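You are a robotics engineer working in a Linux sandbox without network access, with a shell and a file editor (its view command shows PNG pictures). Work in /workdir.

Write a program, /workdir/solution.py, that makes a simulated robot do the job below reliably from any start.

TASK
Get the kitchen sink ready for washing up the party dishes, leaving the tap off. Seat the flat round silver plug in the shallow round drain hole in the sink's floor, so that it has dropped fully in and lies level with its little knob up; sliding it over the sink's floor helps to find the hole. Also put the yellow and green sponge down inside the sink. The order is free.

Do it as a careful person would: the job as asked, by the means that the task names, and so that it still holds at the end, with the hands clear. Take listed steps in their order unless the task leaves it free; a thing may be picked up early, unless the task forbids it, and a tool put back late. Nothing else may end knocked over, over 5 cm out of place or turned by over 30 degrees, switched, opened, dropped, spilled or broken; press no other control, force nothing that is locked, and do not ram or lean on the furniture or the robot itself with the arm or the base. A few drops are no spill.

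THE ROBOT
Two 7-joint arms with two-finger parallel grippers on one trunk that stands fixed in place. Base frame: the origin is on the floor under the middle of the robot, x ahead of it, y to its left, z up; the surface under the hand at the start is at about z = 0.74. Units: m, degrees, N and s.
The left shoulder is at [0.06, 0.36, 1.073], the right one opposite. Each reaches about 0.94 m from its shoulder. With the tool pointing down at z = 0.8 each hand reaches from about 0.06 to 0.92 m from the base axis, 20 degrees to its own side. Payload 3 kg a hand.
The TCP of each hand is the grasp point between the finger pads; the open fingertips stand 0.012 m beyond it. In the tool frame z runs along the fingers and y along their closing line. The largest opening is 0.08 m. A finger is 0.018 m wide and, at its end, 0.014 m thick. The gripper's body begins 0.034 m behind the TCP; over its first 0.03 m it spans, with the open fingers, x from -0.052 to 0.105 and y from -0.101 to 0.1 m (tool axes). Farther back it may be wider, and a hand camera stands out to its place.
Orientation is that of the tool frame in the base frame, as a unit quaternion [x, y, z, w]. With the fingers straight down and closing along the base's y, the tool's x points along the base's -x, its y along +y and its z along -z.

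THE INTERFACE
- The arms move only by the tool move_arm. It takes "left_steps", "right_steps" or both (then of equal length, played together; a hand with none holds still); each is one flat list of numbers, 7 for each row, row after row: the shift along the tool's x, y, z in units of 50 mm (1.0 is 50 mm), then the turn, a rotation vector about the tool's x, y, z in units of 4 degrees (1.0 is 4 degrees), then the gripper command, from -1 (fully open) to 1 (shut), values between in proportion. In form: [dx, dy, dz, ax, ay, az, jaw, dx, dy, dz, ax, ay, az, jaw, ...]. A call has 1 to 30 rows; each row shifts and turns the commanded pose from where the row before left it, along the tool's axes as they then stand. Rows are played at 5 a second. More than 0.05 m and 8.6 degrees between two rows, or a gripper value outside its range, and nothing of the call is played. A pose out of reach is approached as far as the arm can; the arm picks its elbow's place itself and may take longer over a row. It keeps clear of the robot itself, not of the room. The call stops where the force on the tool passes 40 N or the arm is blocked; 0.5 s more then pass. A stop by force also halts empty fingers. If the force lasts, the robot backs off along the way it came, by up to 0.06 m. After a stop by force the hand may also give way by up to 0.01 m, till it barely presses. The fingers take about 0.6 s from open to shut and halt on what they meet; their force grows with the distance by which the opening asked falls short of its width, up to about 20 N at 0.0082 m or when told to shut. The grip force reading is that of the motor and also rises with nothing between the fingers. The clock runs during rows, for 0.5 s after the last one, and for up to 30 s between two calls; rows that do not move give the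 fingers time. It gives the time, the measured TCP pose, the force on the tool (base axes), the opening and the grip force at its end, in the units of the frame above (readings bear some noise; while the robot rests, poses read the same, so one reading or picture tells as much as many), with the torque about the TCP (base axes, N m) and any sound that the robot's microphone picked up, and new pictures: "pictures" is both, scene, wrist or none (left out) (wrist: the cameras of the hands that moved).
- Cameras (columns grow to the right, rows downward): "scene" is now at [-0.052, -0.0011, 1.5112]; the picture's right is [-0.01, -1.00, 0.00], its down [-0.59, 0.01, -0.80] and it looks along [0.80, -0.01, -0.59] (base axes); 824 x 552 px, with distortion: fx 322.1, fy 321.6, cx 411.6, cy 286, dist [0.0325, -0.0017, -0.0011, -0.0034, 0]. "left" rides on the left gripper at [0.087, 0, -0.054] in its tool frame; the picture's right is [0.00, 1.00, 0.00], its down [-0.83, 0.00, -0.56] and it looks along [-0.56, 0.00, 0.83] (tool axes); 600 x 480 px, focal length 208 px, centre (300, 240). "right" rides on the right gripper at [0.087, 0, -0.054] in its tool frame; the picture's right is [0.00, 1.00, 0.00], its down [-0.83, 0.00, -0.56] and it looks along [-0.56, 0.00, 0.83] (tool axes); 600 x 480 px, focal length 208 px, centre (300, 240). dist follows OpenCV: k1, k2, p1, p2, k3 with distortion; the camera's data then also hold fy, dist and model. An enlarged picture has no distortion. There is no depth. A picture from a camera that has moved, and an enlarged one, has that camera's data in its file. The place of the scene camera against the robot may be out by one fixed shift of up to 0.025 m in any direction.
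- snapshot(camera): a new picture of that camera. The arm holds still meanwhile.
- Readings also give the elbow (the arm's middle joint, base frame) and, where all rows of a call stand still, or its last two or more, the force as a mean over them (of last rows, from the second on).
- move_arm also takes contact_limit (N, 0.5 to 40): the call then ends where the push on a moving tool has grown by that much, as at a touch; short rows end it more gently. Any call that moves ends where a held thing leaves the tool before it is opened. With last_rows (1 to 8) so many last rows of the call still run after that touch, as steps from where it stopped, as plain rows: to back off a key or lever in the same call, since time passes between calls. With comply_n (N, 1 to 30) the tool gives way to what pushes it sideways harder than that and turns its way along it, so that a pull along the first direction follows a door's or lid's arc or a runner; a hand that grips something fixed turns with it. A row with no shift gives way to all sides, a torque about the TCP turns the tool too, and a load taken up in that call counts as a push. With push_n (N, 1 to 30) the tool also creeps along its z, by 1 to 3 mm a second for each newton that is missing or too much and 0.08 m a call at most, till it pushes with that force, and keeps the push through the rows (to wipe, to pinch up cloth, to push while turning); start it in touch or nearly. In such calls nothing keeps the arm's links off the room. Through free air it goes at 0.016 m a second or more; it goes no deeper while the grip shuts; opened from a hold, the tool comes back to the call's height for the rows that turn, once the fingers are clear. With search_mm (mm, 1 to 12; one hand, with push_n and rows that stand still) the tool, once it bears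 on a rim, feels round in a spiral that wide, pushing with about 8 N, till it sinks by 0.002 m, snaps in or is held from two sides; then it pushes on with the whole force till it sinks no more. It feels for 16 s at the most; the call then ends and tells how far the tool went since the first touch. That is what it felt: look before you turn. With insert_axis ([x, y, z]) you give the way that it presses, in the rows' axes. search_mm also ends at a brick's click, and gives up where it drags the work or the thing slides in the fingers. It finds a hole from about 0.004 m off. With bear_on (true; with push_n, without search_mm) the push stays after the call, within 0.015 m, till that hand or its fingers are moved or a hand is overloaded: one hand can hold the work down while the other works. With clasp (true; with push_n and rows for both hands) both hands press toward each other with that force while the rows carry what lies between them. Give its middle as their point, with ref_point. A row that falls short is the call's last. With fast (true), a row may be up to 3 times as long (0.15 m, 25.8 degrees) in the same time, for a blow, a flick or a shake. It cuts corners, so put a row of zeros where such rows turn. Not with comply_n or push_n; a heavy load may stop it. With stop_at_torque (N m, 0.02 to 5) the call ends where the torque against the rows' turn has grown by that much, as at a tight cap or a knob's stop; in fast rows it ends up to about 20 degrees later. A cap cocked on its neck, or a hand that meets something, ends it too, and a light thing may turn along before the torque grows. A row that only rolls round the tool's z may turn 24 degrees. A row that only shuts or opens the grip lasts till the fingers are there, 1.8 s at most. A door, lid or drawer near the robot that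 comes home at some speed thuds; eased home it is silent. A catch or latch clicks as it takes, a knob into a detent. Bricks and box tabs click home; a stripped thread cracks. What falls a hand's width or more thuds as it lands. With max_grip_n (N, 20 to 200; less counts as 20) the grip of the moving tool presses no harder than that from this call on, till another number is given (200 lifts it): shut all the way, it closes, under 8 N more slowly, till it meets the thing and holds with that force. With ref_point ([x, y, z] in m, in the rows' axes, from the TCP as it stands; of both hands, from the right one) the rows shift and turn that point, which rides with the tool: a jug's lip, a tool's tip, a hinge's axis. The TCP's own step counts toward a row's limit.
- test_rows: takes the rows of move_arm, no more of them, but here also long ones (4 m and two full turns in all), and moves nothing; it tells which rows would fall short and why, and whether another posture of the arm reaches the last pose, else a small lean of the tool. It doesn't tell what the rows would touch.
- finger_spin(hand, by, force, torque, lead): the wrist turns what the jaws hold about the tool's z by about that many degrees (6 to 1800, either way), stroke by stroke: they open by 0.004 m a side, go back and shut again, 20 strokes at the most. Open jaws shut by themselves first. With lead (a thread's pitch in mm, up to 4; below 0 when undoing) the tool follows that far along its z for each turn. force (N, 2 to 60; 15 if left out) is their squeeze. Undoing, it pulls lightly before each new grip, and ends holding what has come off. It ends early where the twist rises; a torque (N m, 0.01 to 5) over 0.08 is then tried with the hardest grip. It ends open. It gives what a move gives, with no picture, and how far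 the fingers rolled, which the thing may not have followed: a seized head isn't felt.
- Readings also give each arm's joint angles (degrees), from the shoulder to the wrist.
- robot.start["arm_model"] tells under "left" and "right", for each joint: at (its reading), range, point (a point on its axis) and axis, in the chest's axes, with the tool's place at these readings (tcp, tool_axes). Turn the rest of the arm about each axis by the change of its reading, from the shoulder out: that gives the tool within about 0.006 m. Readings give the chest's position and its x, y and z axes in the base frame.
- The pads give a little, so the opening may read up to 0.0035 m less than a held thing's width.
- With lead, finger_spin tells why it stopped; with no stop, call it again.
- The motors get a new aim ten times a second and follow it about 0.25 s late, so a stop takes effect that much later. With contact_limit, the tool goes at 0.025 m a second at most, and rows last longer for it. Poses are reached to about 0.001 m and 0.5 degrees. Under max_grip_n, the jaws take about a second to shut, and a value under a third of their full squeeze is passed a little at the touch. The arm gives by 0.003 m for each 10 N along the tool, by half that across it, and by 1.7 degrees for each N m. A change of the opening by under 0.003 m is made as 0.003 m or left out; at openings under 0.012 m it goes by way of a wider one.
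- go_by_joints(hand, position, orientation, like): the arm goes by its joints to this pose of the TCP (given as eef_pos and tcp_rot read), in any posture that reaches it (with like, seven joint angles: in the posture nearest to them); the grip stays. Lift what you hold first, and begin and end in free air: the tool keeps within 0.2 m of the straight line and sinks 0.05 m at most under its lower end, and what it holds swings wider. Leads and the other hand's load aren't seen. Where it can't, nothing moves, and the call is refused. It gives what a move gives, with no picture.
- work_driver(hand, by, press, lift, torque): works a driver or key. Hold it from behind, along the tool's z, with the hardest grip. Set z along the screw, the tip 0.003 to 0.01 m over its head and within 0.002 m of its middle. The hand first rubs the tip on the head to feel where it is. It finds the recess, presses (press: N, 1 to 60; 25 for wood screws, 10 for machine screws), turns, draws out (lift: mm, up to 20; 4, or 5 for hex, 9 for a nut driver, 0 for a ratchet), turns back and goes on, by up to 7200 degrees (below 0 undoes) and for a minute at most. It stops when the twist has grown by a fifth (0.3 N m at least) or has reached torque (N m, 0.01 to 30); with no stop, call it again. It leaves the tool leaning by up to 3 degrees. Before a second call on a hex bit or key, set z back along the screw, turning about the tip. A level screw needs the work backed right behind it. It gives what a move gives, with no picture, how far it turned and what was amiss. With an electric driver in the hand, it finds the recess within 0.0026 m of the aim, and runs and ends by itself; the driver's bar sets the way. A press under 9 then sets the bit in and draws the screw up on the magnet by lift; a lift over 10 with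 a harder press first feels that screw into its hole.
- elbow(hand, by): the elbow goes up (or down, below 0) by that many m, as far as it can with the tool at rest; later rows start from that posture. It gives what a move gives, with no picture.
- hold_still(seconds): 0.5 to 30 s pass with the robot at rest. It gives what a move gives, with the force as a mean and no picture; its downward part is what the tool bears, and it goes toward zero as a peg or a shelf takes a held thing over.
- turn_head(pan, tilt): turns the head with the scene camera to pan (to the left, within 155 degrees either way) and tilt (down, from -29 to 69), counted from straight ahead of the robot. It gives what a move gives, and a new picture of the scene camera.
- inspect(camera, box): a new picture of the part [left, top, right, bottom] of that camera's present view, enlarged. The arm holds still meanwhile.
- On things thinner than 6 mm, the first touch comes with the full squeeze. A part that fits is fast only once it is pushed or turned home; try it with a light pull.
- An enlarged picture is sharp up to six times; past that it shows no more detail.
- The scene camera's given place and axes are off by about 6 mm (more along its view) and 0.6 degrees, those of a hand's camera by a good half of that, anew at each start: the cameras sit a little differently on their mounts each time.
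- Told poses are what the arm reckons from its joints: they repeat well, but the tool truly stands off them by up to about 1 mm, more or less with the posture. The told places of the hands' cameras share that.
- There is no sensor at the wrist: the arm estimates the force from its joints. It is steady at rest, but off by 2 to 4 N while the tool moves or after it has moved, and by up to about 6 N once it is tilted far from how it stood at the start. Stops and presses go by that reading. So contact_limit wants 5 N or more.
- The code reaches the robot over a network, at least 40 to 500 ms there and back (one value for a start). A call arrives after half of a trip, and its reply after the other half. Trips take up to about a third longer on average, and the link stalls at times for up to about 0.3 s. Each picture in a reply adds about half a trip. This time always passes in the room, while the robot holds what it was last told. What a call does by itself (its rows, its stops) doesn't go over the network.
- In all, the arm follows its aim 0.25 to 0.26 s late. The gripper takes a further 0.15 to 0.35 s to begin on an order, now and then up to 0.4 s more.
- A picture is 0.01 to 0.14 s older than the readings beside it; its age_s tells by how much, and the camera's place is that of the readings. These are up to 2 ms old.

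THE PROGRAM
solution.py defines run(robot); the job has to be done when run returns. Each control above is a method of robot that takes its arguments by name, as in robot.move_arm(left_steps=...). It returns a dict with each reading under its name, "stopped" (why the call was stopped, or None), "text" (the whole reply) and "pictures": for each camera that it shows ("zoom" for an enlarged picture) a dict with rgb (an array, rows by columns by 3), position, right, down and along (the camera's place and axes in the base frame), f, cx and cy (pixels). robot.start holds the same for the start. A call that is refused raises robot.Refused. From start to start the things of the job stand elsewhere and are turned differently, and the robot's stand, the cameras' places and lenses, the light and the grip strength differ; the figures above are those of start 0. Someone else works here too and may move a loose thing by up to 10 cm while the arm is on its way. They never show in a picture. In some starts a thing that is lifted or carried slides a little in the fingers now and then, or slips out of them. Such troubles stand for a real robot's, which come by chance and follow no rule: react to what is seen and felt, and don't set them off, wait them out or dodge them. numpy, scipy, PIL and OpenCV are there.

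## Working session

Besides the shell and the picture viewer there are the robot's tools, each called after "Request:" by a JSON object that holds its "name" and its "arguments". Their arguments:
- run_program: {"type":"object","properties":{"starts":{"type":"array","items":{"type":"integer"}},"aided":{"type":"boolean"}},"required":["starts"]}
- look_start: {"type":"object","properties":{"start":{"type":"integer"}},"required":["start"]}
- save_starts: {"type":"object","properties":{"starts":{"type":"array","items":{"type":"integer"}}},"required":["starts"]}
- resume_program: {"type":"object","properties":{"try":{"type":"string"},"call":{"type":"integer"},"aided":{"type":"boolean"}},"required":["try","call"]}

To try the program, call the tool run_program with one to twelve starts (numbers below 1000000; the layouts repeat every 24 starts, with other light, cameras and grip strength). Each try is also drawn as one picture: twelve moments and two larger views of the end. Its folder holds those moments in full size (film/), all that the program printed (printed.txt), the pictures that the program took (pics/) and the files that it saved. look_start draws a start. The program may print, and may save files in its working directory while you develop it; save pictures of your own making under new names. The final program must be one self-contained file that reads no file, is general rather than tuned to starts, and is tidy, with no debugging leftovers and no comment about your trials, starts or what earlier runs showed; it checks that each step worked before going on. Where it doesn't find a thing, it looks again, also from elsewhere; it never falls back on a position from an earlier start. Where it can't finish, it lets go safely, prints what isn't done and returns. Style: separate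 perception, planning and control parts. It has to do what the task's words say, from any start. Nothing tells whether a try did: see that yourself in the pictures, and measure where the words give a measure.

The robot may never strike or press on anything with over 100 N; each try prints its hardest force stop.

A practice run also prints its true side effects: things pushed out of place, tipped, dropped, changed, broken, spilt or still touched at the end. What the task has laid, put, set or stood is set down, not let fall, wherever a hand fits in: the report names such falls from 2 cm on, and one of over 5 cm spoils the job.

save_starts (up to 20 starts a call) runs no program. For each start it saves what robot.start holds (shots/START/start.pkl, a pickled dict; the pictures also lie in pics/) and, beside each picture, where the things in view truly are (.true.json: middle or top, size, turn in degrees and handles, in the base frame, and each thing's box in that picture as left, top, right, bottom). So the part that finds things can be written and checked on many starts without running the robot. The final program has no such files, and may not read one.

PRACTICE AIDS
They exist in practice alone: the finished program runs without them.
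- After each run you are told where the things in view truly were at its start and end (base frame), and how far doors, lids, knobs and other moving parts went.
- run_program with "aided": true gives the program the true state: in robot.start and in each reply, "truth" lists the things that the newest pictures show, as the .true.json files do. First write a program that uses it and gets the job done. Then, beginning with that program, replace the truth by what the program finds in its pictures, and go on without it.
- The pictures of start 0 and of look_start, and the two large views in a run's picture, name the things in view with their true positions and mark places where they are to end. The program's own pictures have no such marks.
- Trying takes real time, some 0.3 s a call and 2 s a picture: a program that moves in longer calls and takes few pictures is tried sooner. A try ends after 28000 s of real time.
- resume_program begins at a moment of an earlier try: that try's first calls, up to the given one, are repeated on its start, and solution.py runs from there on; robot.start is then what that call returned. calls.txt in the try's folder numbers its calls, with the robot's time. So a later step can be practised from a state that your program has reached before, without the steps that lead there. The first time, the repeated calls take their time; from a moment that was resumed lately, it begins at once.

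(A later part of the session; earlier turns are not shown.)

View /workdir/runs/021_start220/film.png

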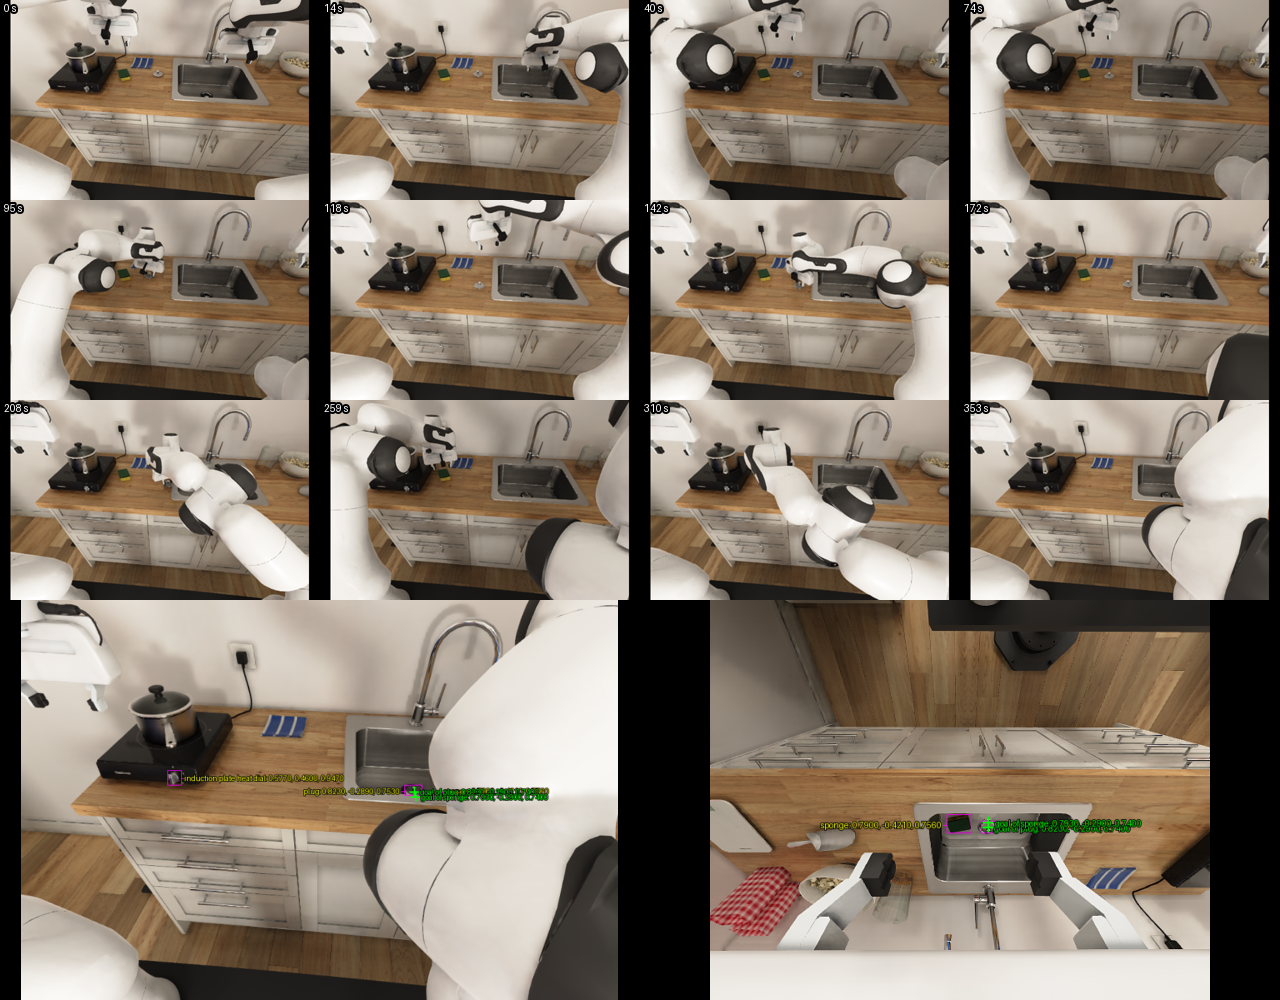

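```bash
cd /workdir && cat build.sh && wc -l src/*.py && cat src/a_head.py src/b_see.py
```

```text
#!/bin/bash
# build.sh [final|log|truth]
cd /workdir
cat src/a_head.py src/b_see.py src/c_plan.py src/d_do.py > solution.py
case $1 in
 log) sed 's/@TRUTH@/False/' src/z_hook.py >> solution.py;;
 truth) sed 's/@TRUTH@/True/' src/z_hook.py >> solution.py;;
esac
python3 -c "import solution" && wc -l solution.py
  128 src/a_head.py
  290 src/b_see.py
  364 src/c_plan.py
  425 src/d_do.py
   77 src/z_hook.py
 1284 total
"""Get the kitchen sink ready: seat the plug in the drain and set the sponge down in the bowl.

The head camera finds the sink, the hand cameras measure everything that is touched. A thing
that the hand at the sink cannot take upright is first brought to a free spot on the worktop.
Lengths are in metres and angles in degrees, in the base frame unless said otherwise.
"""
from contextlib import suppress
from dataclasses import dataclass, replace
from itertools import product

import cv2
import numpy as np
from scipy.optimize import minimize
from scipy.spatial.transform import Rotation

# The sink unit, in its own frame: from the middle of the bowl, u toward the wall, v to the left.
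WORKTOP_Z = 0.91
FLOOR_Z = 0.74
WORKTOP_FRONT, WALL = -0.32, 0.29
BOWL_HALF = np.array([0.173, 0.218])
BOWL_CORNER = 0.04
RIM_FRONT, RIM_BACK, RIM_SIDE = -0.215, 0.28, 0.265
DRAIN_UV = np.array([0.03, 0.0])
DRAIN_RADIUS = 0.045
DRAIN_RINGS = [(0.01, 0.018), (0.0205, 0.0285), (0.031, 0.039)]  # bright, black and bright while it is open
TAP_PIPES = np.array([[[0.235, 0.0, 0.91], [0.235, 0.0, 1.26]],
                      [[0.235, 0.0, 1.26], [0.14, -0.165, 1.26]],
                      [[0.14, -0.165, 1.26], [0.14, -0.165, 1.15]],
                      [[0.235, -0.06, 0.96], [0.235, -0.06, 1.09]]])
TAP_RADIUS = 0.025

# The things to be handled.
PLUG, SPONGE = "plug", "sponge"
PLUG_RADIUS, PLUG_HEIGHT = 0.034, 0.027
PLUG_CIRCLES = [(PLUG_RADIUS, 0.002), (0.028, 0.005), (0.009, 0.024)]  # radius and height: edge, shoulder, knob
SPONGE_SIZES = [(0.092, 0.062, 0.032), (0.092, 0.032, 0.062), (0.062, 0.032, 0.092)]  # as it may lie


# ------------------------------------------------------------------------------------------------
# Geometry
# ------------------------------------------------------------------------------------------------

def heading(angle):
    """The horizontal unit vector at this angle from the base's x."""
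    return np.array([np.cos(np.radians(angle)), np.sin(np.radians(angle))])


def bearing(vector):
    return float(np.degrees(np.arctan2(vector[1], vector[0])))


def plane_axes(angle):
    """The two horizontal axes, as rows, of a frame turned by this angle."""
    return np.array([heading(angle), heading(angle + 90)])


def lifted(xy, z):
    xy = np.asarray(xy, float)
    return np.concatenate([xy, np.full(xy.shape[:-1] + (1,), z)], axis=-1)


def distance(a, b):
    return np.linalg.norm(np.asarray(a) - b, axis=-1)


def segment_distance(points, a, b):
    share = np.clip((points - a) @ (b - a) / max((b - a) @ (b - a), 1e-9), 0, 1)
    return distance(points, a + share[..., None] * (b - a))


@dataclass(frozen=True)
class Sink:
    centre: np.ndarray
    yaw: float

    @property
    def drain(self):
        return self.world(DRAIN_UV)

    def world(self, uv):
        return self.centre + np.asarray(uv) @ plane_axes(self.yaw)

    def local(self, xy):
        return (np.asarray(xy) - self.centre) @ plane_axes(self.yaw).T

    def with_drain_at(self, xy):
        return replace(self, centre=self.centre + xy - self.drain)

    def inside_bowl(self, xy):
        """How far inside the bowl's walls these points are; below zero outside."""
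        over = np.abs(self.local(xy)) - (BOWL_HALF - BOWL_CORNER)
        return BOWL_CORNER - np.linalg.norm(np.maximum(over, 0), axis=-1) - np.minimum(over.max(-1), 0)

    def inside_rim(self, xy):
        """How far inside the outer edge of the steel rim these points are."""
        u, v = np.moveaxis(self.local(xy), -1, 0)
        return np.minimum(np.minimum(u - RIM_FRONT, RIM_BACK - u), RIM_SIDE - np.abs(v))

    def inside_worktop(self, xy):
        """How far these points are from the worktop's front edge and from the wall."""
        u = self.local(xy)[..., 0]
        return np.minimum(u - WORKTOP_FRONT, WALL - u)

    def surface(self, xy):
        return FLOOR_Z if self.inside_bowl(xy) > 0 else WORKTOP_Z


@dataclass(frozen=True)
class Thing:
    kind: str
    xy: np.ndarray
    base: float  # height of the surface that it lies on
    size: tuple  # length, width, height
    yaw: float = 0.0  # of its length

    @property
    def radius(self):
        return PLUG_RADIUS if self.kind == PLUG else np.hypot(*self.size[:2]) / 2

    @property
    def in_bowl(self):
        return self.base == FLOOR_Z

    def corners(self):
        outline = self.xy + np.array(list(product((-0.5, 0.5), repeat=2))) * self.size[:2] @ plane_axes(self.yaw)
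        return np.vstack([lifted(outline, self.base), lifted(outline, self.base + self.size[2])])


# ------------------------------------------------------------------------------------------------
# Perception
# ------------------------------------------------------------------------------------------------

class View:
    """A picture with its camera, moved by offset. Convex bodies given as hidden_by are masked out."""

    def __init__(self, picture, offset=0.0, hidden_by=()):
        self.rgb = np.float32(picture["rgb"])
        self.origin = np.array(picture["position"], float) + offset
        self.axes = np.array([picture[name] for name in ("right", "down", "along")], float)
        self.focal = np.array([picture["f"], picture.get("fy", picture["f"])], float)
        self.middle = np.array([picture["cx"], picture["cy"]], float)
        self.distortion = picture.get("dist", np.zeros(5))
        self.open = np.ones(self.rgb.shape[:2], np.uint8)
        for corners in hidden_by:
            cv2.fillConvexPoly(self.open, cv2.convexHull(np.int32(self.project(corners))), 0)

    def project(self, points):
        x, y, depth = np.moveaxis((points - self.origin) @ self.axes.T, -1, 0)
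        x, y = np.clip(np.array([x, y]) / np.maximum(depth, 1e-4), -4, 4)
        k1, k2, p1, p2, k3 = self.distortion
        r2 = np.minimum(x * x + y * y, 4)
        gain = 1 + k1 * r2 + k2 * r2 ** 2 + k3 * r2 ** 3
        bent = np.stack([x * gain + 2 * p1 * x * y + p2 * (r2 + 2 * x * x),
                         y * gain + 2 * p2 * x * y + p1 * (r2 + 2 * y * y)], axis=-1)
        return self.middle + self.focal * bent

    def pixel_size(self, point):
        return distance(point, self.origin) / self.focal[0]

    def cast(self, points, z):
        """Where the lines of sight through these points meet the level z."""
        rays = points - self.origin
        return self.origin[:2] + rays[..., :2] * (z - self.origin[2]) / rays[..., 2:]


class Patch:
    """A square of a level surface, resampled from a view as if seen from straight above."""

    def __init__(self, view, centre, half, z, cell=None):
        self.view, self.z = view, z
        self.cell = cell or float(np.clip(view.pixel_size(lifted(centre, z)), 0.0005, 0.003))
        steps = np.arange(-half, half, self.cell)
        self.xy = centre + np.stack(np.meshgrid(steps, steps, indexing="ij"), axis=-1)
        pixels = np.float32(view.project(lifted(self.xy, z)))
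        self.rgb = cv2.remap(view.rgb, pixels, None, cv2.INTER_LINEAR, borderMode=cv2.BORDER_REPLICATE)
        self.seen = cv2.remap(view.open, pixels, None, cv2.INTER_NEAREST) > 0
        red, green, blue = np.moveaxis(np.log(cv2.GaussianBlur(self.rgb, (0, 0), 0.8) + 8), -1, 0)
        self.brightness, self.warmth, self.greenness = green, red - blue, 2 * green - red - blue

    def offsets(self, reach):
        """The offsets of a kernel's cells from its middle."""
        steps = np.arange(-np.ceil(reach / self.cell), np.ceil(reach / self.cell) + 1) * self.cell
        return np.stack(np.meshgrid(steps, steps, indexing="ij"), axis=-1)

    def annulus(self, inner, outer):
        radius = distance(self.offsets(outer + self.cell), 0)
        return np.clip(np.minimum(radius - inner, outer - radius) / self.cell + 0.5, 0, 1)

    def average(self, field, kernel, least_seen=0.5):
        """The kernel's mean of the field around every cell, over the cells that are seen."""
        def total(image, weights):
            return cv2.filter2D(np.float32(image), -1, np.float32(weights), borderType=cv2.BORDER_CONSTANT)
        weights = np.abs(kernel)
        seen = np.maximum(total(self.seen, weights), least_seen * weights.sum())
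        return total(field * self.seen, kernel) / seen

    def peak(self, score, allowed=True):
        """The place and the value of the highest score."""
        score = np.where(allowed, score, -np.inf)
        index = np.unravel_index(np.argmax(score), score.shape)
        return self.xy[index], float(score[index])

    def fill(self, outline):
        """The share of each cell that the convex hull of these points covers."""
        cells = (outline - self.xy[0, 0])[:, ::-1] / self.cell
        mask = np.zeros(self.seen.shape, np.uint8)
        cv2.fillConvexPoly(mask, cv2.convexHull(np.int32(np.round(cells * 16))), 255, cv2.LINE_AA, 4)
        return mask / np.float32(255)

    def level(self, field, where, percentile=50):
        values = field[where & self.seen]
        return float(np.percentile(values, percentile)) if values.size else 0.0


def opened(mask, cells):
    return cv2.morphologyEx(np.uint8(mask), cv2.MORPH_OPEN, np.ones((cells, cells), np.uint8)) > 0


def closed(mask, cells):
    return cv2.morphologyEx(np.uint8(mask), cv2.MORPH_CLOSE, np.ones((cells, cells), np.uint8)) > 0


def wood_mask(patch, where):
    """Wood is told from steel by its warmth, judged against the warmest part of this region."""
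    typical = patch.level(patch.warmth, where, 70)
    return patch.warmth > max(typical - 0.36, 0.5 * typical)


def sponge_mask(patch):
    """Its green and its yellow both have more green than the mean of red and blue."""
    return patch.greenness > patch.level(patch.greenness, patch.seen, 30) + 0.35


def sponge_spot(patch):
    return closed(opened(sponge_mask(patch), 3), 5) & patch.seen


def cloth_mask(patch):
    blue = patch.warmth < -0.25
    return closed(opened(blue, 3), int(0.04 / patch.cell))


def roundness(patch, radius):
    """For every cell, how well edges follow a circle of this radius around it: 0 to 1."""
    width = max(0.002, 1.5 * patch.cell)
    image = np.log(cv2.GaussianBlur(patch.rgb, (0, 0), 0.7) + 25)
    slope = cv2.Sobel(image, cv2.CV_32F, 0, 1) / 8 + 1j * cv2.Sobel(image, cv2.CV_32F, 1, 0) / 8
    edges = (slope ** 2).mean(-1) / ((np.abs(slope) ** 2).mean(-1) + 0.06 ** 2)
    ring = patch.annulus(radius - width / 2, radius + width / 2)
    offsets = patch.offsets(radius + width / 2 + patch.cell)
    twice = 2 * np.arctan2(offsets[..., 1], offsets[..., 0])
    along = patch.average(edges.real, ring * np.cos(twice)) + patch.average(edges.imag, ring * np.sin(twice))
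    return along * 2 / np.pi


def find_sink(view):
    """Match the outline of the steel rim in the wooden worktop."""
    patch = Patch(view, np.array([0.75, 0.0]), 1.0, WORKTOP_Z, 0.007)
    wood = wood_mask(patch, distance(patch.xy, [0.6, 0.0]) < 0.45)
    offsets = patch.offsets(0.5)
    best, best_score = None, 0.6
    for yaw in np.arange(-70, 70.1, 1.0):
        model = Sink(np.zeros(2), yaw)
        depth = model.inside_rim(offsets)
        beside = (depth < 0) & (model.local(offsets)[..., 0] < RIM_BACK - 0.05)
        steel = patch.average(~wood, (depth > 0) & (depth < 0.03), 0.8)
        around = patch.average(wood, beside * ((depth > -0.03) * 1.0 + (depth > -0.09)), 0.8)
        centre, score = patch.peak(steel + around - 1)
        if score > best_score:
            best, best_score = Sink(centre, yaw), score
    return best


def search_area(sink, patch, near, reach, in_bowl):
    """The cells of the bowl's floor, or of the worktop, within reach of a point."""
    if in_bowl:
        rim_level = min(WORKTOP_Z, patch.view.origin[2])
        past_rim = sink.inside_bowl(patch.view.cast(lifted(patch.xy, patch.z), rim_level)) > 0
        surface = (sink.inside_bowl(patch.xy) > 0.01) & past_rim
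    else:
        surface = (sink.inside_worktop(patch.xy) > 0) & (sink.inside_bowl(patch.xy) < 0)
    return surface & patch.seen & (distance(patch.xy, near) < reach)


def plug_at(xy, base):
    return Thing(PLUG, xy, base, (2 * PLUG_RADIUS, 2 * PLUG_RADIUS, PLUG_HEIGHT))


def find_drain(view, sink, reach, least_showing=0.8):
    """The middle of the drain's black ring, unless too much of it is covered."""
    patch = Patch(view, sink.drain, reach + 0.06, FLOOR_Z)
    dark = patch.brightness < patch.level(patch.brightness, patch.seen) - 0.7
    inside, ring, outside = (patch.average(dark, patch.annulus(*radii)) for radii in DRAIN_RINGS)
    xy, best = patch.peak(ring - (inside + outside) / 2, distance(patch.xy, sink.drain) < reach)
    return xy if best > least_showing else None


def grey_spot(patch, sink):
    """For every cell, how much it looks like the middle of a grey disc that lies on the wood."""
    worktop = (sink.inside_worktop(patch.xy) > 0) & (sink.inside_rim(patch.xy) < 0)
    wood = wood_mask(patch, worktop)
    dark = patch.brightness < patch.level(patch.brightness, wood & worktop) - 0.9
    grey = worktop & ~(wood | dark | sponge_mask(patch) | cloth_mask(patch))
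    return (patch.average(grey, patch.annulus(-1, PLUG_RADIUS - 0.003), 0.8)
            - patch.average(grey, patch.annulus(PLUG_RADIUS + 0.001, PLUG_RADIUS + 0.013)))


def plug_spots(view, sink, near, reach, in_bowl, least_score):
    """Up to three places, the best first, where the picture shows the circles of an upright plug."""
    base = FLOOR_Z if in_bowl else WORKTOP_Z
    patch = Patch(view, near, reach + 0.06, base)
    score = sum(roundness(Patch(view, near, reach + 0.06, base + height, patch.cell), radius)
                for radius, height in PLUG_CIRCLES)
    allowed = search_area(sink, patch, near, reach, in_bowl)
    if not in_bowl:
        score += grey_spot(patch, sink)
    elif find_drain(view, sink, 0.008, 0.45) is not None:
        allowed &= distance(patch.xy, sink.drain) > 0.018
    spots = []
    while len(spots) < 3:
        xy, best = patch.peak(score, allowed)
        if best < least_score:
            break
        spots.append(xy)
        allowed &= distance(patch.xy, xy) > PLUG_RADIUS
    return spots


def find_plug(view, sink, near, reach, in_bowl, least_score=1.15):
    spots = plug_spots(view, sink, near, reach, in_bowl, least_score)
    return plug_at(spots[0], FLOOR_Z if in_bowl else WORKTOP_Z) if spots else None


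def sponge_misfit(patch, spot, sponge):
    """How badly the sponge's outline, as the camera would see it, matches the spot: 0 to 1."""
    outline = patch.fill(patch.view.cast(sponge.corners(), patch.z)) * patch.seen
    return 1 - np.minimum(outline, spot).sum() / max(np.maximum(outline, spot).sum(), 1)


def find_sponge(view, sink, near, reach, in_bowl):
    """Fit a box to the largest green and yellow spot."""
    base = FLOOR_Z if in_bowl else WORKTOP_Z
    patch = Patch(view, near, reach + 0.1, base + 0.02)
    count, labels = cv2.connectedComponents(np.uint8(sponge_spot(patch)))
    area = search_area(sink, patch, near, reach, in_bowl)
    sizes = np.bincount(labels[area], minlength=count)[1:] * patch.cell ** 2
    if not sizes.size or sizes.max() < 0.001:
        return None
    middle = patch.xy[labels == 1 + np.argmax(sizes)].mean(0)
    patch = Patch(view, middle, 0.12, base + 0.02, max(patch.cell, 0.001))
    spot = sponge_spot(patch)

    def sponge(size, values):
        return Thing(SPONGE, middle + values[:2] / 1000, base, size, values[2])

    def misfit(values, size):
        return sponge_misfit(patch, spot, sponge(size, values))

    fits = []
    for handicap, size in zip((0, 0.12, 0.12), SPONGE_SIZES):
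        start = min((np.array([0.0, 0.0, yaw]) for yaw in range(0, 180, 10)), key=lambda v: misfit(v, size))
        fit = minimize(misfit, start, (size,), "Nelder-Mead",
                       options=dict(initial_simplex=start + 8 * np.eye(4, 3), xatol=0.3, fatol=0.001))
        fits.append((fit.fun + handicap, sponge(size, fit.x)))
    error, best = min(fits, key=lambda fit: fit[0])
    return best if error < 0.45 else None


def find_again(view, sink, thing):
    """The thing as it is seen from close by, if it still lies about where it did."""
    if thing.kind == PLUG:
        return find_plug(view, sink, thing.xy, 0.04, thing.in_bowl, 0.6)
    return find_sponge(view, sink, thing.xy, 0.04, thing.in_bowl)


def lies_in_place(view, sink, thing):
    """Whether the thing is where it was, seen from so near that only a part of it shows."""
    if thing.kind == PLUG:
        plug = find_again(view, sink, thing)
        return plug is not None and distance(plug.xy, thing.xy) < 0.012
    patch = Patch(view, thing.xy, 0.12, thing.base + 0.02, 0.001)
    return sponge_misfit(patch, sponge_spot(patch), thing) < 0.36


class WorktopMap:
    """What else is on the worktop: whatever is neither wood, sink nor flat cloth may stand tall."""

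    def __init__(self, view, sink, centre, things):
        self.patch = patch = Patch(view, centre, 0.5, WORKTOP_Z, 0.004)
        worktop = patch.seen & (sink.inside_worktop(patch.xy) > 0.01) & (sink.inside_rim(patch.xy) < -0.008)
        for thing in things:
            outline = patch.fill(view.cast(thing.corners(), WORKTOP_Z))
            worktop &= cv2.dilate(outline, np.ones((3, 3))) == 0
        glare = patch.rgb.min(-1) > 200
        covered = opened(worktop & ~wood_mask(patch, worktop) & ~glare, 4)
        cloth = cv2.dilate(np.uint8(cloth_mask(patch) & worktop), np.ones((9, 9))) > 0
        self._to_covered = self._distances(covered)
        self._to_tall = self._distances(opened(covered & ~cloth, 4))
        self._to_unseen = self._distances(~patch.seen)

    def _distances(self, mask):
        outside, inside = (cv2.distanceTransform(np.uint8(m), cv2.DIST_L2, 5) for m in (~mask, mask))
        return np.clip((outside - inside) * self.patch.cell, -1, 1)

    def _look_up(self, field, xy):
        cells = np.clip(np.int32(np.round((xy - self.patch.xy[0, 0]) / self.patch.cell)), 0, len(field) - 1)
        return field[cells[..., 0], cells[..., 1]]

    def to_covered(self, xy):
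        return self._look_up(self._to_covered, xy)

    def to_tall(self, xy):
        return self._look_up(self._to_tall, xy)

    def to_unseen(self, xy):
        return self._look_up(self._to_unseen, xy)
```

```bash
cd /workdir && cat src/c_plan.py
```

```text
# ------------------------------------------------------------------------------------------------
# Planning
# ------------------------------------------------------------------------------------------------

SIDES = ("left", "right")
SHOULDER = {"left": np.array([0.06, 0.36, 1.073]), "right": np.array([0.06, -0.36, 1.073])}
INWARD = {"left": -1, "right": 1}
UPPER_ARM, FOREARM, WRIST_OFFSET, HAND_LENGTH = 0.3266, 0.3928, 0.088, 0.207
SPAN_MIN, SPAN_EASY, SPAN_MAX = 0.22, 0.695, 0.719  # from shoulder to wrist
YAW_MIDDLE, YAW_PLAY = 45, 155  # the last joint's range, counted inward from the arm's bearing
FINGERTIP, FINGER_HALF_WIDTH, FINGER_OUTSIDE = 0.012, 0.009, 0.054

# Balls (x, y, z, radius) that enclose the gripper, its camera and the wrist, in the tool frame.
HAND_BALLS = np.array(
    [[0, y, z, radius] for z, radius in ((-0.052, 0.022), (-0.08, 0.028))
     for y in np.linspace(radius - 0.102, 0.102 - radius, 7)]
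    + [[-0.038, 0, -0.06, 0.018], [0.087, 0, -0.055, 0.022], [0.055, 0, -0.08, 0.015]]
    + [[0, 0, z, 0.05] for z in (-0.14, -0.2, -0.25)])

CLUTTER_TOP = 1.14  # nothing on the worktop is taken to be taller
TRAVEL_Z = 1.2
ABOVE_RIM_Z = 1.0
HOVER = 0.06
LEAST_GAP, GOOD_GAP = 0.008, 0.05
PITCHES = (0, 10, -10, 20, -20, 30, -30, 40, -40, 45, -45, 50, -50)
CARRY, SLIDE, DRAG = "carry", "slide", "drag"
SLIDE_REACH, DRAG_STROKE = 0.015, 0.08
DETOUR_COST, DRAG_COST = 0.06, 0.15  # costs are counted like missing clearance


@dataclass(frozen=True)
class Pose:
    """The hand points down with its camera opposite to yaw, then pitches its fingers toward yaw."""
    position: np.ndarray
    yaw: float
    pitch: float = 0.0

    @property
    def rotation(self):
        return Rotation.from_euler("yz", [180 - self.pitch, self.yaw], degrees=True)

    @property
    def xy(self):
        return self.position[:2]

    @property
    def z(self):
        return self.position[2]

    def at_height(self, z):
        return replace(self, position=lifted(self.xy, z))

    def raised(self, height):
        return self.at_height(self.z + height)

    def shifted(self, offset):
        return replace(self, position=lifted(self.xy + offset, self.z))

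    def steps_to(self, goal, length, angle):
        """Evenly spaced poses up to the goal, at most this far and this much turned from each other."""
        turn = np.array([goal.yaw - self.yaw, goal.pitch - self.pitch])
        count = int(np.ceil(max(distance(goal.position, self.position) / length, np.linalg.norm(turn) / angle)))
        return [Pose(self.position + share * (goal.position - self.position), *([self.yaw, self.pitch] + share * turn))
                for share in np.arange(1, count + 1) / max(count, 1)]


@dataclass(frozen=True)
class Move:
    """One handling of a thing from contact to goal: gripped and carried or slid, or dragged under the fingertips."""
    way: str
    side: str
    contact: Pose
    goal: Pose


def arm_bearing(side, xy):
    return bearing(xy - SHOULDER[side][:2])


def yaw_strain(side, xy, yaw):
    """How far this yaw turns the last joint from the middle of its range."""
    return yaw - arm_bearing(side, xy) - INWARD[side] * YAW_MIDDLE


def arm_pose(side, position, yaw, pitch=0.0):
    """The pose with its yaw counted the way that the arm's last joint has to turn."""
    return Pose(position, yaw - 360 * np.round(yaw_strain(side, position[:2], yaw) / 360), pitch)


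def wrist_point(side, pose):
    along = pose.rotation.as_matrix()[:, 2]
    outward = lifted(heading(arm_bearing(side, pose.xy - HAND_LENGTH * along[:2])), 0)
    outward -= (outward @ along) * along
    return pose.position - HAND_LENGTH * along - WRIST_OFFSET * outward / np.linalg.norm(outward)


def span(side, pose):
    return distance(wrist_point(side, pose), SHOULDER[side])


def in_reach(side, pose):
    return SPAN_MIN < span(side, pose) < SPAN_MAX + 0.002 and abs(yaw_strain(side, pose.xy, pose.yaw)) < YAW_PLAY


def pulled_in(side, pose, limit=SPAN_EASY):
    """The pose, drawn toward the shoulder until the arm reaches it with ease."""
    while span(side, pose) > limit:
        pose = pose.shifted(-0.005 * heading(arm_bearing(side, pose.xy)))
    return pose


def arm_balls(side, pose):
    """Balls that enclose the wrist and the forearm, with the elbow up."""
    wrist = wrist_point(side, pose)
    length = min(distance(wrist, SHOULDER[side]), SPAN_MAX)
    back = (SHOULDER[side] - wrist) / distance(wrist, SHOULDER[side])
    left = lifted(heading(arm_bearing(side, wrist[:2]) + 90), 0)
    rise = np.arccos(np.clip((FOREARM ** 2 + length ** 2 - UPPER_ARM ** 2) / (2 * FOREARM * length), -1, 1))
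    rise += np.radians(12)  # the forearm's axis passes above the elbow
    forearm = np.cos(rise) * back + np.sin(rise) * np.cross(left, back)
    balls = [[*(wrist + share * forearm), 0.055] for share in (0, 0.07, 0.14, 0.21, 0.28)]
    return np.array(balls + [[*(wrist + INWARD[side] * 0.085 * left + share * forearm), 0.045] for share in (0, 0.07)])


def hand_balls(pose):
    return np.column_stack([pose.position + pose.rotation.apply(HAND_BALLS[:, :3]), HAND_BALLS[:, 3]])


def shortfall(value, wanted):
    return np.maximum(wanted - value, 0)


def grip_height(thing):
    return 0.02 if thing.kind == PLUG else max(0.019, thing.size[2] - 0.025)


def cheapest(options):
    """Pairs of a cost and a choice, sorted by their cost."""
    return sorted(options, key=lambda option: option[0])


class Planner:
    """Chooses hand poses and routes from what is known of the sink, the worktop and the things."""

    def __init__(self, sink):
        self.sink = sink
        self.side = min(SIDES, key=lambda side: distance(SHOULDER[side][:2], sink.drain))
        self.worktop = None
        self.things = {}

    # Clearance

    def fixture_gap(self, balls):
        xy, z = balls[:, :2], balls[:, 2]
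        local = np.column_stack([self.sink.local(xy), z])
        beside = np.maximum(self.sink.inside_bowl(xy), WORKTOP_FRONT - local[:, 0])
        above = z - WORKTOP_Z - 0.003
        worktop = np.where(beside > 0, np.hypot(beside, np.maximum(above, 0)), above)
        tap = np.min([segment_distance(local, *pipe) for pipe in TAP_PIPES], axis=0) - TAP_RADIUS
        return (np.min([worktop, z - FLOOR_Z, WALL - local[:, 0], tap], axis=0) - balls[:, 3]).min()

    def clutter_gap(self, balls):
        if self.worktop is None:
            return GOOD_GAP
        return (np.maximum(self.worktop.to_tall(balls[:, :2]), balls[:, 2] - CLUTTER_TOP) - balls[:, 3]).min()

    def gap(self, side, pose):
        hand = hand_balls(pose)
        return min(self.fixture_gap(np.vstack([hand, arm_balls(side, pose)])), self.clutter_gap(hand))

    def route_gap(self, side, route):
        poses = [pose for a, b in zip(route, route[1:]) for pose in a.steps_to(b, 0.02, 10)]
        return min(self.gap(side, pose) for pose in poses + route[-1:])

    def neighbour_gap(self, kind, xy):
        """How far these points are from the other thing."""
        gaps = [distance(xy, other.xy) - other.radius for other in self.things.values() if other.kind != kind]
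        return gaps[0] if gaps else np.ones(np.shape(xy)[:-1])

    def finger_gap(self, kind, pose):
        """The room that the open fingertips have beside the thing."""
        tips = pose.xy + np.outer([-1, 1], (FINGER_OUTSIDE - FINGER_HALF_WIDTH) * heading(pose.yaw + 90))
        gap = self.neighbour_gap(kind, tips)
        if self.worktop is not None:
            gap = np.minimum(gap, self.worktop.to_covered(tips))
        return gap.min() - FINGER_HALF_WIDTH

    def cost(self, side, pose):
        """How awkward a pose is; infinite where the arm cannot take it."""
        if not in_reach(side, pose):
            return np.inf
        gap = self.gap(side, pose)
        if gap < LEAST_GAP:
            return np.inf
        return (1.5 * shortfall(gap, GOOD_GAP) + 0.2 * shortfall(self.clutter_gap(arm_balls(side, pose)), 0)
                + 2 * shortfall(SPAN_EASY, span(side, pose)) + 0.0005 * abs(pose.pitch)
                + 0.0002 * shortfall(100, abs(yaw_strain(side, pose.xy, pose.yaw))))

    def open_hand_cost(self, side, pose, kind):
        gap = self.finger_gap(kind, pose)
        return self.cost(side, pose) + shortfall(gap, 0.025) if gap > 0 else np.inf

    # Places to look from and to rest at

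    @staticmethod
    def rest_pose(side):
        return Pose(np.array([0.36, -0.42 * INWARD[side], 1.27]), 0.0)

    def bowl_view_pose(self):
        xy = self.sink.world([-0.03, 0.0])
        return pulled_in(self.side, Pose(lifted(xy, ABOVE_RIM_Z), arm_bearing(self.side, xy)))

    def worktop_view_pose(self, target):
        """The side and the pose from which a hand camera overlooks this part of the worktop."""
        reaches = {side: distance(SHOULDER[side][:2], target) for side in SIDES}
        side = self.side if reaches[self.side] < 0.8 else min(SIDES, key=reaches.get)
        yaw = arm_bearing(side, target)
        xy = SHOULDER[side][:2] + max(reaches[side] - 0.08, 0.3) * heading(yaw)
        u, v = self.sink.local(xy)
        return side, pulled_in(side, Pose(lifted(self.sink.world([min(u, -0.05), v]), TRAVEL_Z), yaw))

    def search_spots(self):
        """The bowl and the parts of the worktop that are worth a look."""
        spots = self.sink.world([[0, 0], [-0.22, 0], [-0.08, 0.42], [-0.08, -0.42], [-0.08, 0.75], [-0.08, -0.75]])
        return [spot for spot in spots if min(distance(SHOULDER[side][:2], spot) for side in SIDES) < 1.0]

    # Routes

    def way_up(self, side, pose):
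        """From a pose to the height at which the hand travels and turns freely."""
        if pose.z > TRAVEL_Z - 0.01:
            return [pose]
        route = [pose, pulled_in(side, pose.at_height(max(ABOVE_RIM_Z, pose.z)), SPAN_MAX - 0.003)]
        direct = route + [pulled_in(side, route[-1].at_height(TRAVEL_Z))]
        if self.sink.inside_bowl(pose.xy) < 0:
            return direct
        middle = self.bowl_view_pose()
        low = pose.at_height(max(pose.z, FLOOR_Z + 0.1))
        for start in (route, [pose, low, low.shifted(middle.xy - low.xy)]):
            over = start[-1].shifted(middle.xy - start[-1].xy).at_height(ABOVE_RIM_Z)
            if self.route_gap(side, start + [over]) > min(0.02, self.gap(side, pose) - 0.002):
                break
        return start + [over, pulled_in(side, over.at_height(TRAVEL_Z))]

    def empty_route(self, side, start, goal):
        """Up, across and down again; between poses in or over the bowl, no higher than its rim."""
        up, down = self.way_up(side, start), self.way_up(side, goal)
        if all(len(way) > 1 and self.sink.inside_bowl(way[0].xy) > 0 for way in (up, down)):
            up, down = up[:-1], down[:-1]
        across = [pulled_in(side, pose, SPAN_EASY + 0.005) for pose in up[-1].steps_to(down[-1], 0.2, 35)[:-1]]
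        return up[1:] + across + down[::-1]

    def carry_route(self, thing, move):
        """From the grip to a little above the goal, as low as there is room for."""
        side, start, goal = move.side, move.contact, move.goal
        line = np.array([pose.xy for pose in start.steps_to(goal, 0.01, 360)] + [start.xy])
        lift = start.raised(0.025)
        for other in self.things.values():
            if other.kind != thing.kind and distance(line, other.xy).min() < other.radius + thing.radius + 0.01:
                lift = lift.at_height(max(lift.z, start.z + other.base + other.size[2] + 0.015 - thing.base))
        over, end = goal.at_height(lift.z), goal.raised(0.025)
        routes = [[lift, over, end], [lift, replace(over, yaw=lift.yaw), over, end],
                  [lift] + self.empty_route(side, lift, end)]
        wanted = min(0.02, self.gap(side, start), self.gap(side, goal)) - 0.002
        return next((route for route in routes if self.route_gap(side, route) > wanted), routes[-1])

    def lies_in_bowl(self, kind):
        return kind in self.things and self.things[kind].in_bowl

    # Handling

    @staticmethod
    def grip_poses(side, thing):
        if thing.kind == PLUG:
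            yaws = arm_bearing(side, thing.xy) + np.arange(0, 360, 15)
        else:
            yaws = thing.yaw + np.array([0, 180])
        z = thing.base + grip_height(thing)
        return [arm_pose(side, lifted(thing.xy, z + (0.0025 if pitch else 0)), yaw, pitch)
                for yaw, pitch in product(yaws, PITCHES)]

    @staticmethod
    def drag_poses(side, thing, spot):
        """Fingertips on the near part of the plug's disc, astride its knob, or on the far part of the sponge."""
        poses = []
        for yaw, pitch in product(arm_bearing(side, thing.xy) + np.arange(0, 360, 15), PITCHES):
            if thing.kind == PLUG:
                away = 0.022 * heading(yaw) * (-np.sign(pitch) or np.sign(heading(yaw) @ (spot - thing.xy)) or 1)
                tip = lifted(thing.xy + away, thing.base + 0.006)
            else:
                tip = lifted(thing.xy + 0.15 * thing.size[1] * heading(bearing(thing.xy - spot)),
                             thing.base + thing.size[2])
            pose = arm_pose(side, tip, yaw, pitch)
            lowest_edge = pose.rotation.apply([np.sign(pitch) * FINGER_HALF_WIDTH, 0, FINGERTIP])
            poses.append(replace(pose, position=tip - lowest_edge))
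        return poses

    def final_poses(self, thing):
        """Poses, with their costs, in which the hand at the sink can leave the thing where it belongs."""
        if thing.kind == PLUG:
            spots = [self.sink.drain]
        else:
            spots = self.sink.world(list(product((-0.06, -0.03, 0, 0.03), (-0.13, -0.11, -0.09, 0.09, 0.11, 0.13))))
        options = []
        for spot, yaw in product(spots, self.sink.yaw + np.arange(0, 360, 15)):
            pose = arm_pose(self.side, lifted(spot, FLOOR_Z + grip_height(thing)), yaw)
            cost = self.open_hand_cost(self.side, pose, thing.kind)
            if thing.kind == SPONGE:
                local = np.abs(plane_axes(yaw) @ (self.sink.drain - spot))
                beside_drain = np.linalg.norm(np.maximum(local - np.array(thing.size[:2]) / 2, 0)) - DRAIN_RADIUS
                cost += 2 * shortfall(beside_drain, 0.03)
            if np.isfinite(cost):
                options.append((cost, pose))
        return options

    def free_spot(self, thing):
        """Where the hand at the sink could take the thing upright, with room all round."""
        if thing.in_bowl:
            spots = self.sink.world(list(product((-0.02, 0.01), np.linspace(-0.07, 0.07, 15))))
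            cost = np.zeros(len(spots))
        else:
            spots = self.worktop.patch.xy[::2, ::2].reshape(-1, 2)
            reach = distance(spots, SHOULDER[self.side][:2])
            bare = np.min([self.worktop.to_covered(spots), self.worktop.to_unseen(spots),
                           self.sink.inside_worktop(spots) - 0.02, -self.sink.inside_rim(spots) + 0.02], axis=0)
            cost = (3 * shortfall(bare, 0.08) + shortfall(self.worktop.to_tall(spots), 0.15)
                    + 2 * shortfall(0.75, reach) + 2 * shortfall(reach, 0.38))
        cost += 2 * shortfall(self.neighbour_gap(thing.kind, spots), 0.09) + 0.1 * distance(spots, thing.xy)
        return spots[np.argmin(cost)]

    def is_at_drain(self, kind, xy):
        return kind == PLUG and distance(xy, self.sink.drain) < SLIDE_REACH

    def moves(self, thing):
        """The best ways of bringing the thing home, or a step nearer to that, the very best first."""
        finals = cheapest(self.final_poses(thing))
        if self.is_at_drain(thing.kind, thing.xy):
            return [Move(SLIDE, self.side, goal.shifted(thing.xy - goal.xy), goal) for _, goal in finals]
        spot = self.free_spot(thing)
        stroke = (spot - thing.xy) * min(1, DRAG_STROKE / max(distance(spot, thing.xy), 1e-6))
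        carries, drags = [], []
        for side in SIDES:
            for pose in self.grip_poses(side, thing):
                cost = self.open_hand_cost(side, pose, thing.kind)
                if np.isfinite(cost) and side == self.side and pose.pitch == 0 and finals:
                    extra, goal = cheapest([(extra + 0.0001 * abs(goal.yaw - pose.yaw), goal)
                                            for extra, goal in finals])[0]
                    carries.append((cost + extra - finals[0][0], Move(CARRY, side, pose, goal)))
                else:
                    carries += self.shifts(CARRY, side, pose, spot - thing.xy, cost + DETOUR_COST)
            for pose in self.drag_poses(side, thing, spot):
                drags += self.shifts(DRAG, side, pose, stroke, self.cost(side, pose) + DRAG_COST)
        return [move for _, move in cheapest(cheapest(carries)[:20] + cheapest(drags)[:10])]

    def shifts(self, way, side, pose, offset, cost):
        """The move by the whole offset, else by as much of it as the arm can do in this posture."""
        for share in (1, 0.7, 0.4) if np.isfinite(cost) else ():
            goal = pose.shifted(share * offset)
            extra = self.cost(side, goal)
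            if np.isfinite(extra) and share * np.linalg.norm(offset) > 0.015:
                return [(cost + 0.3 * extra + 0.1 * (1 - share), Move(way, side, pose, goal))]
        return []
```

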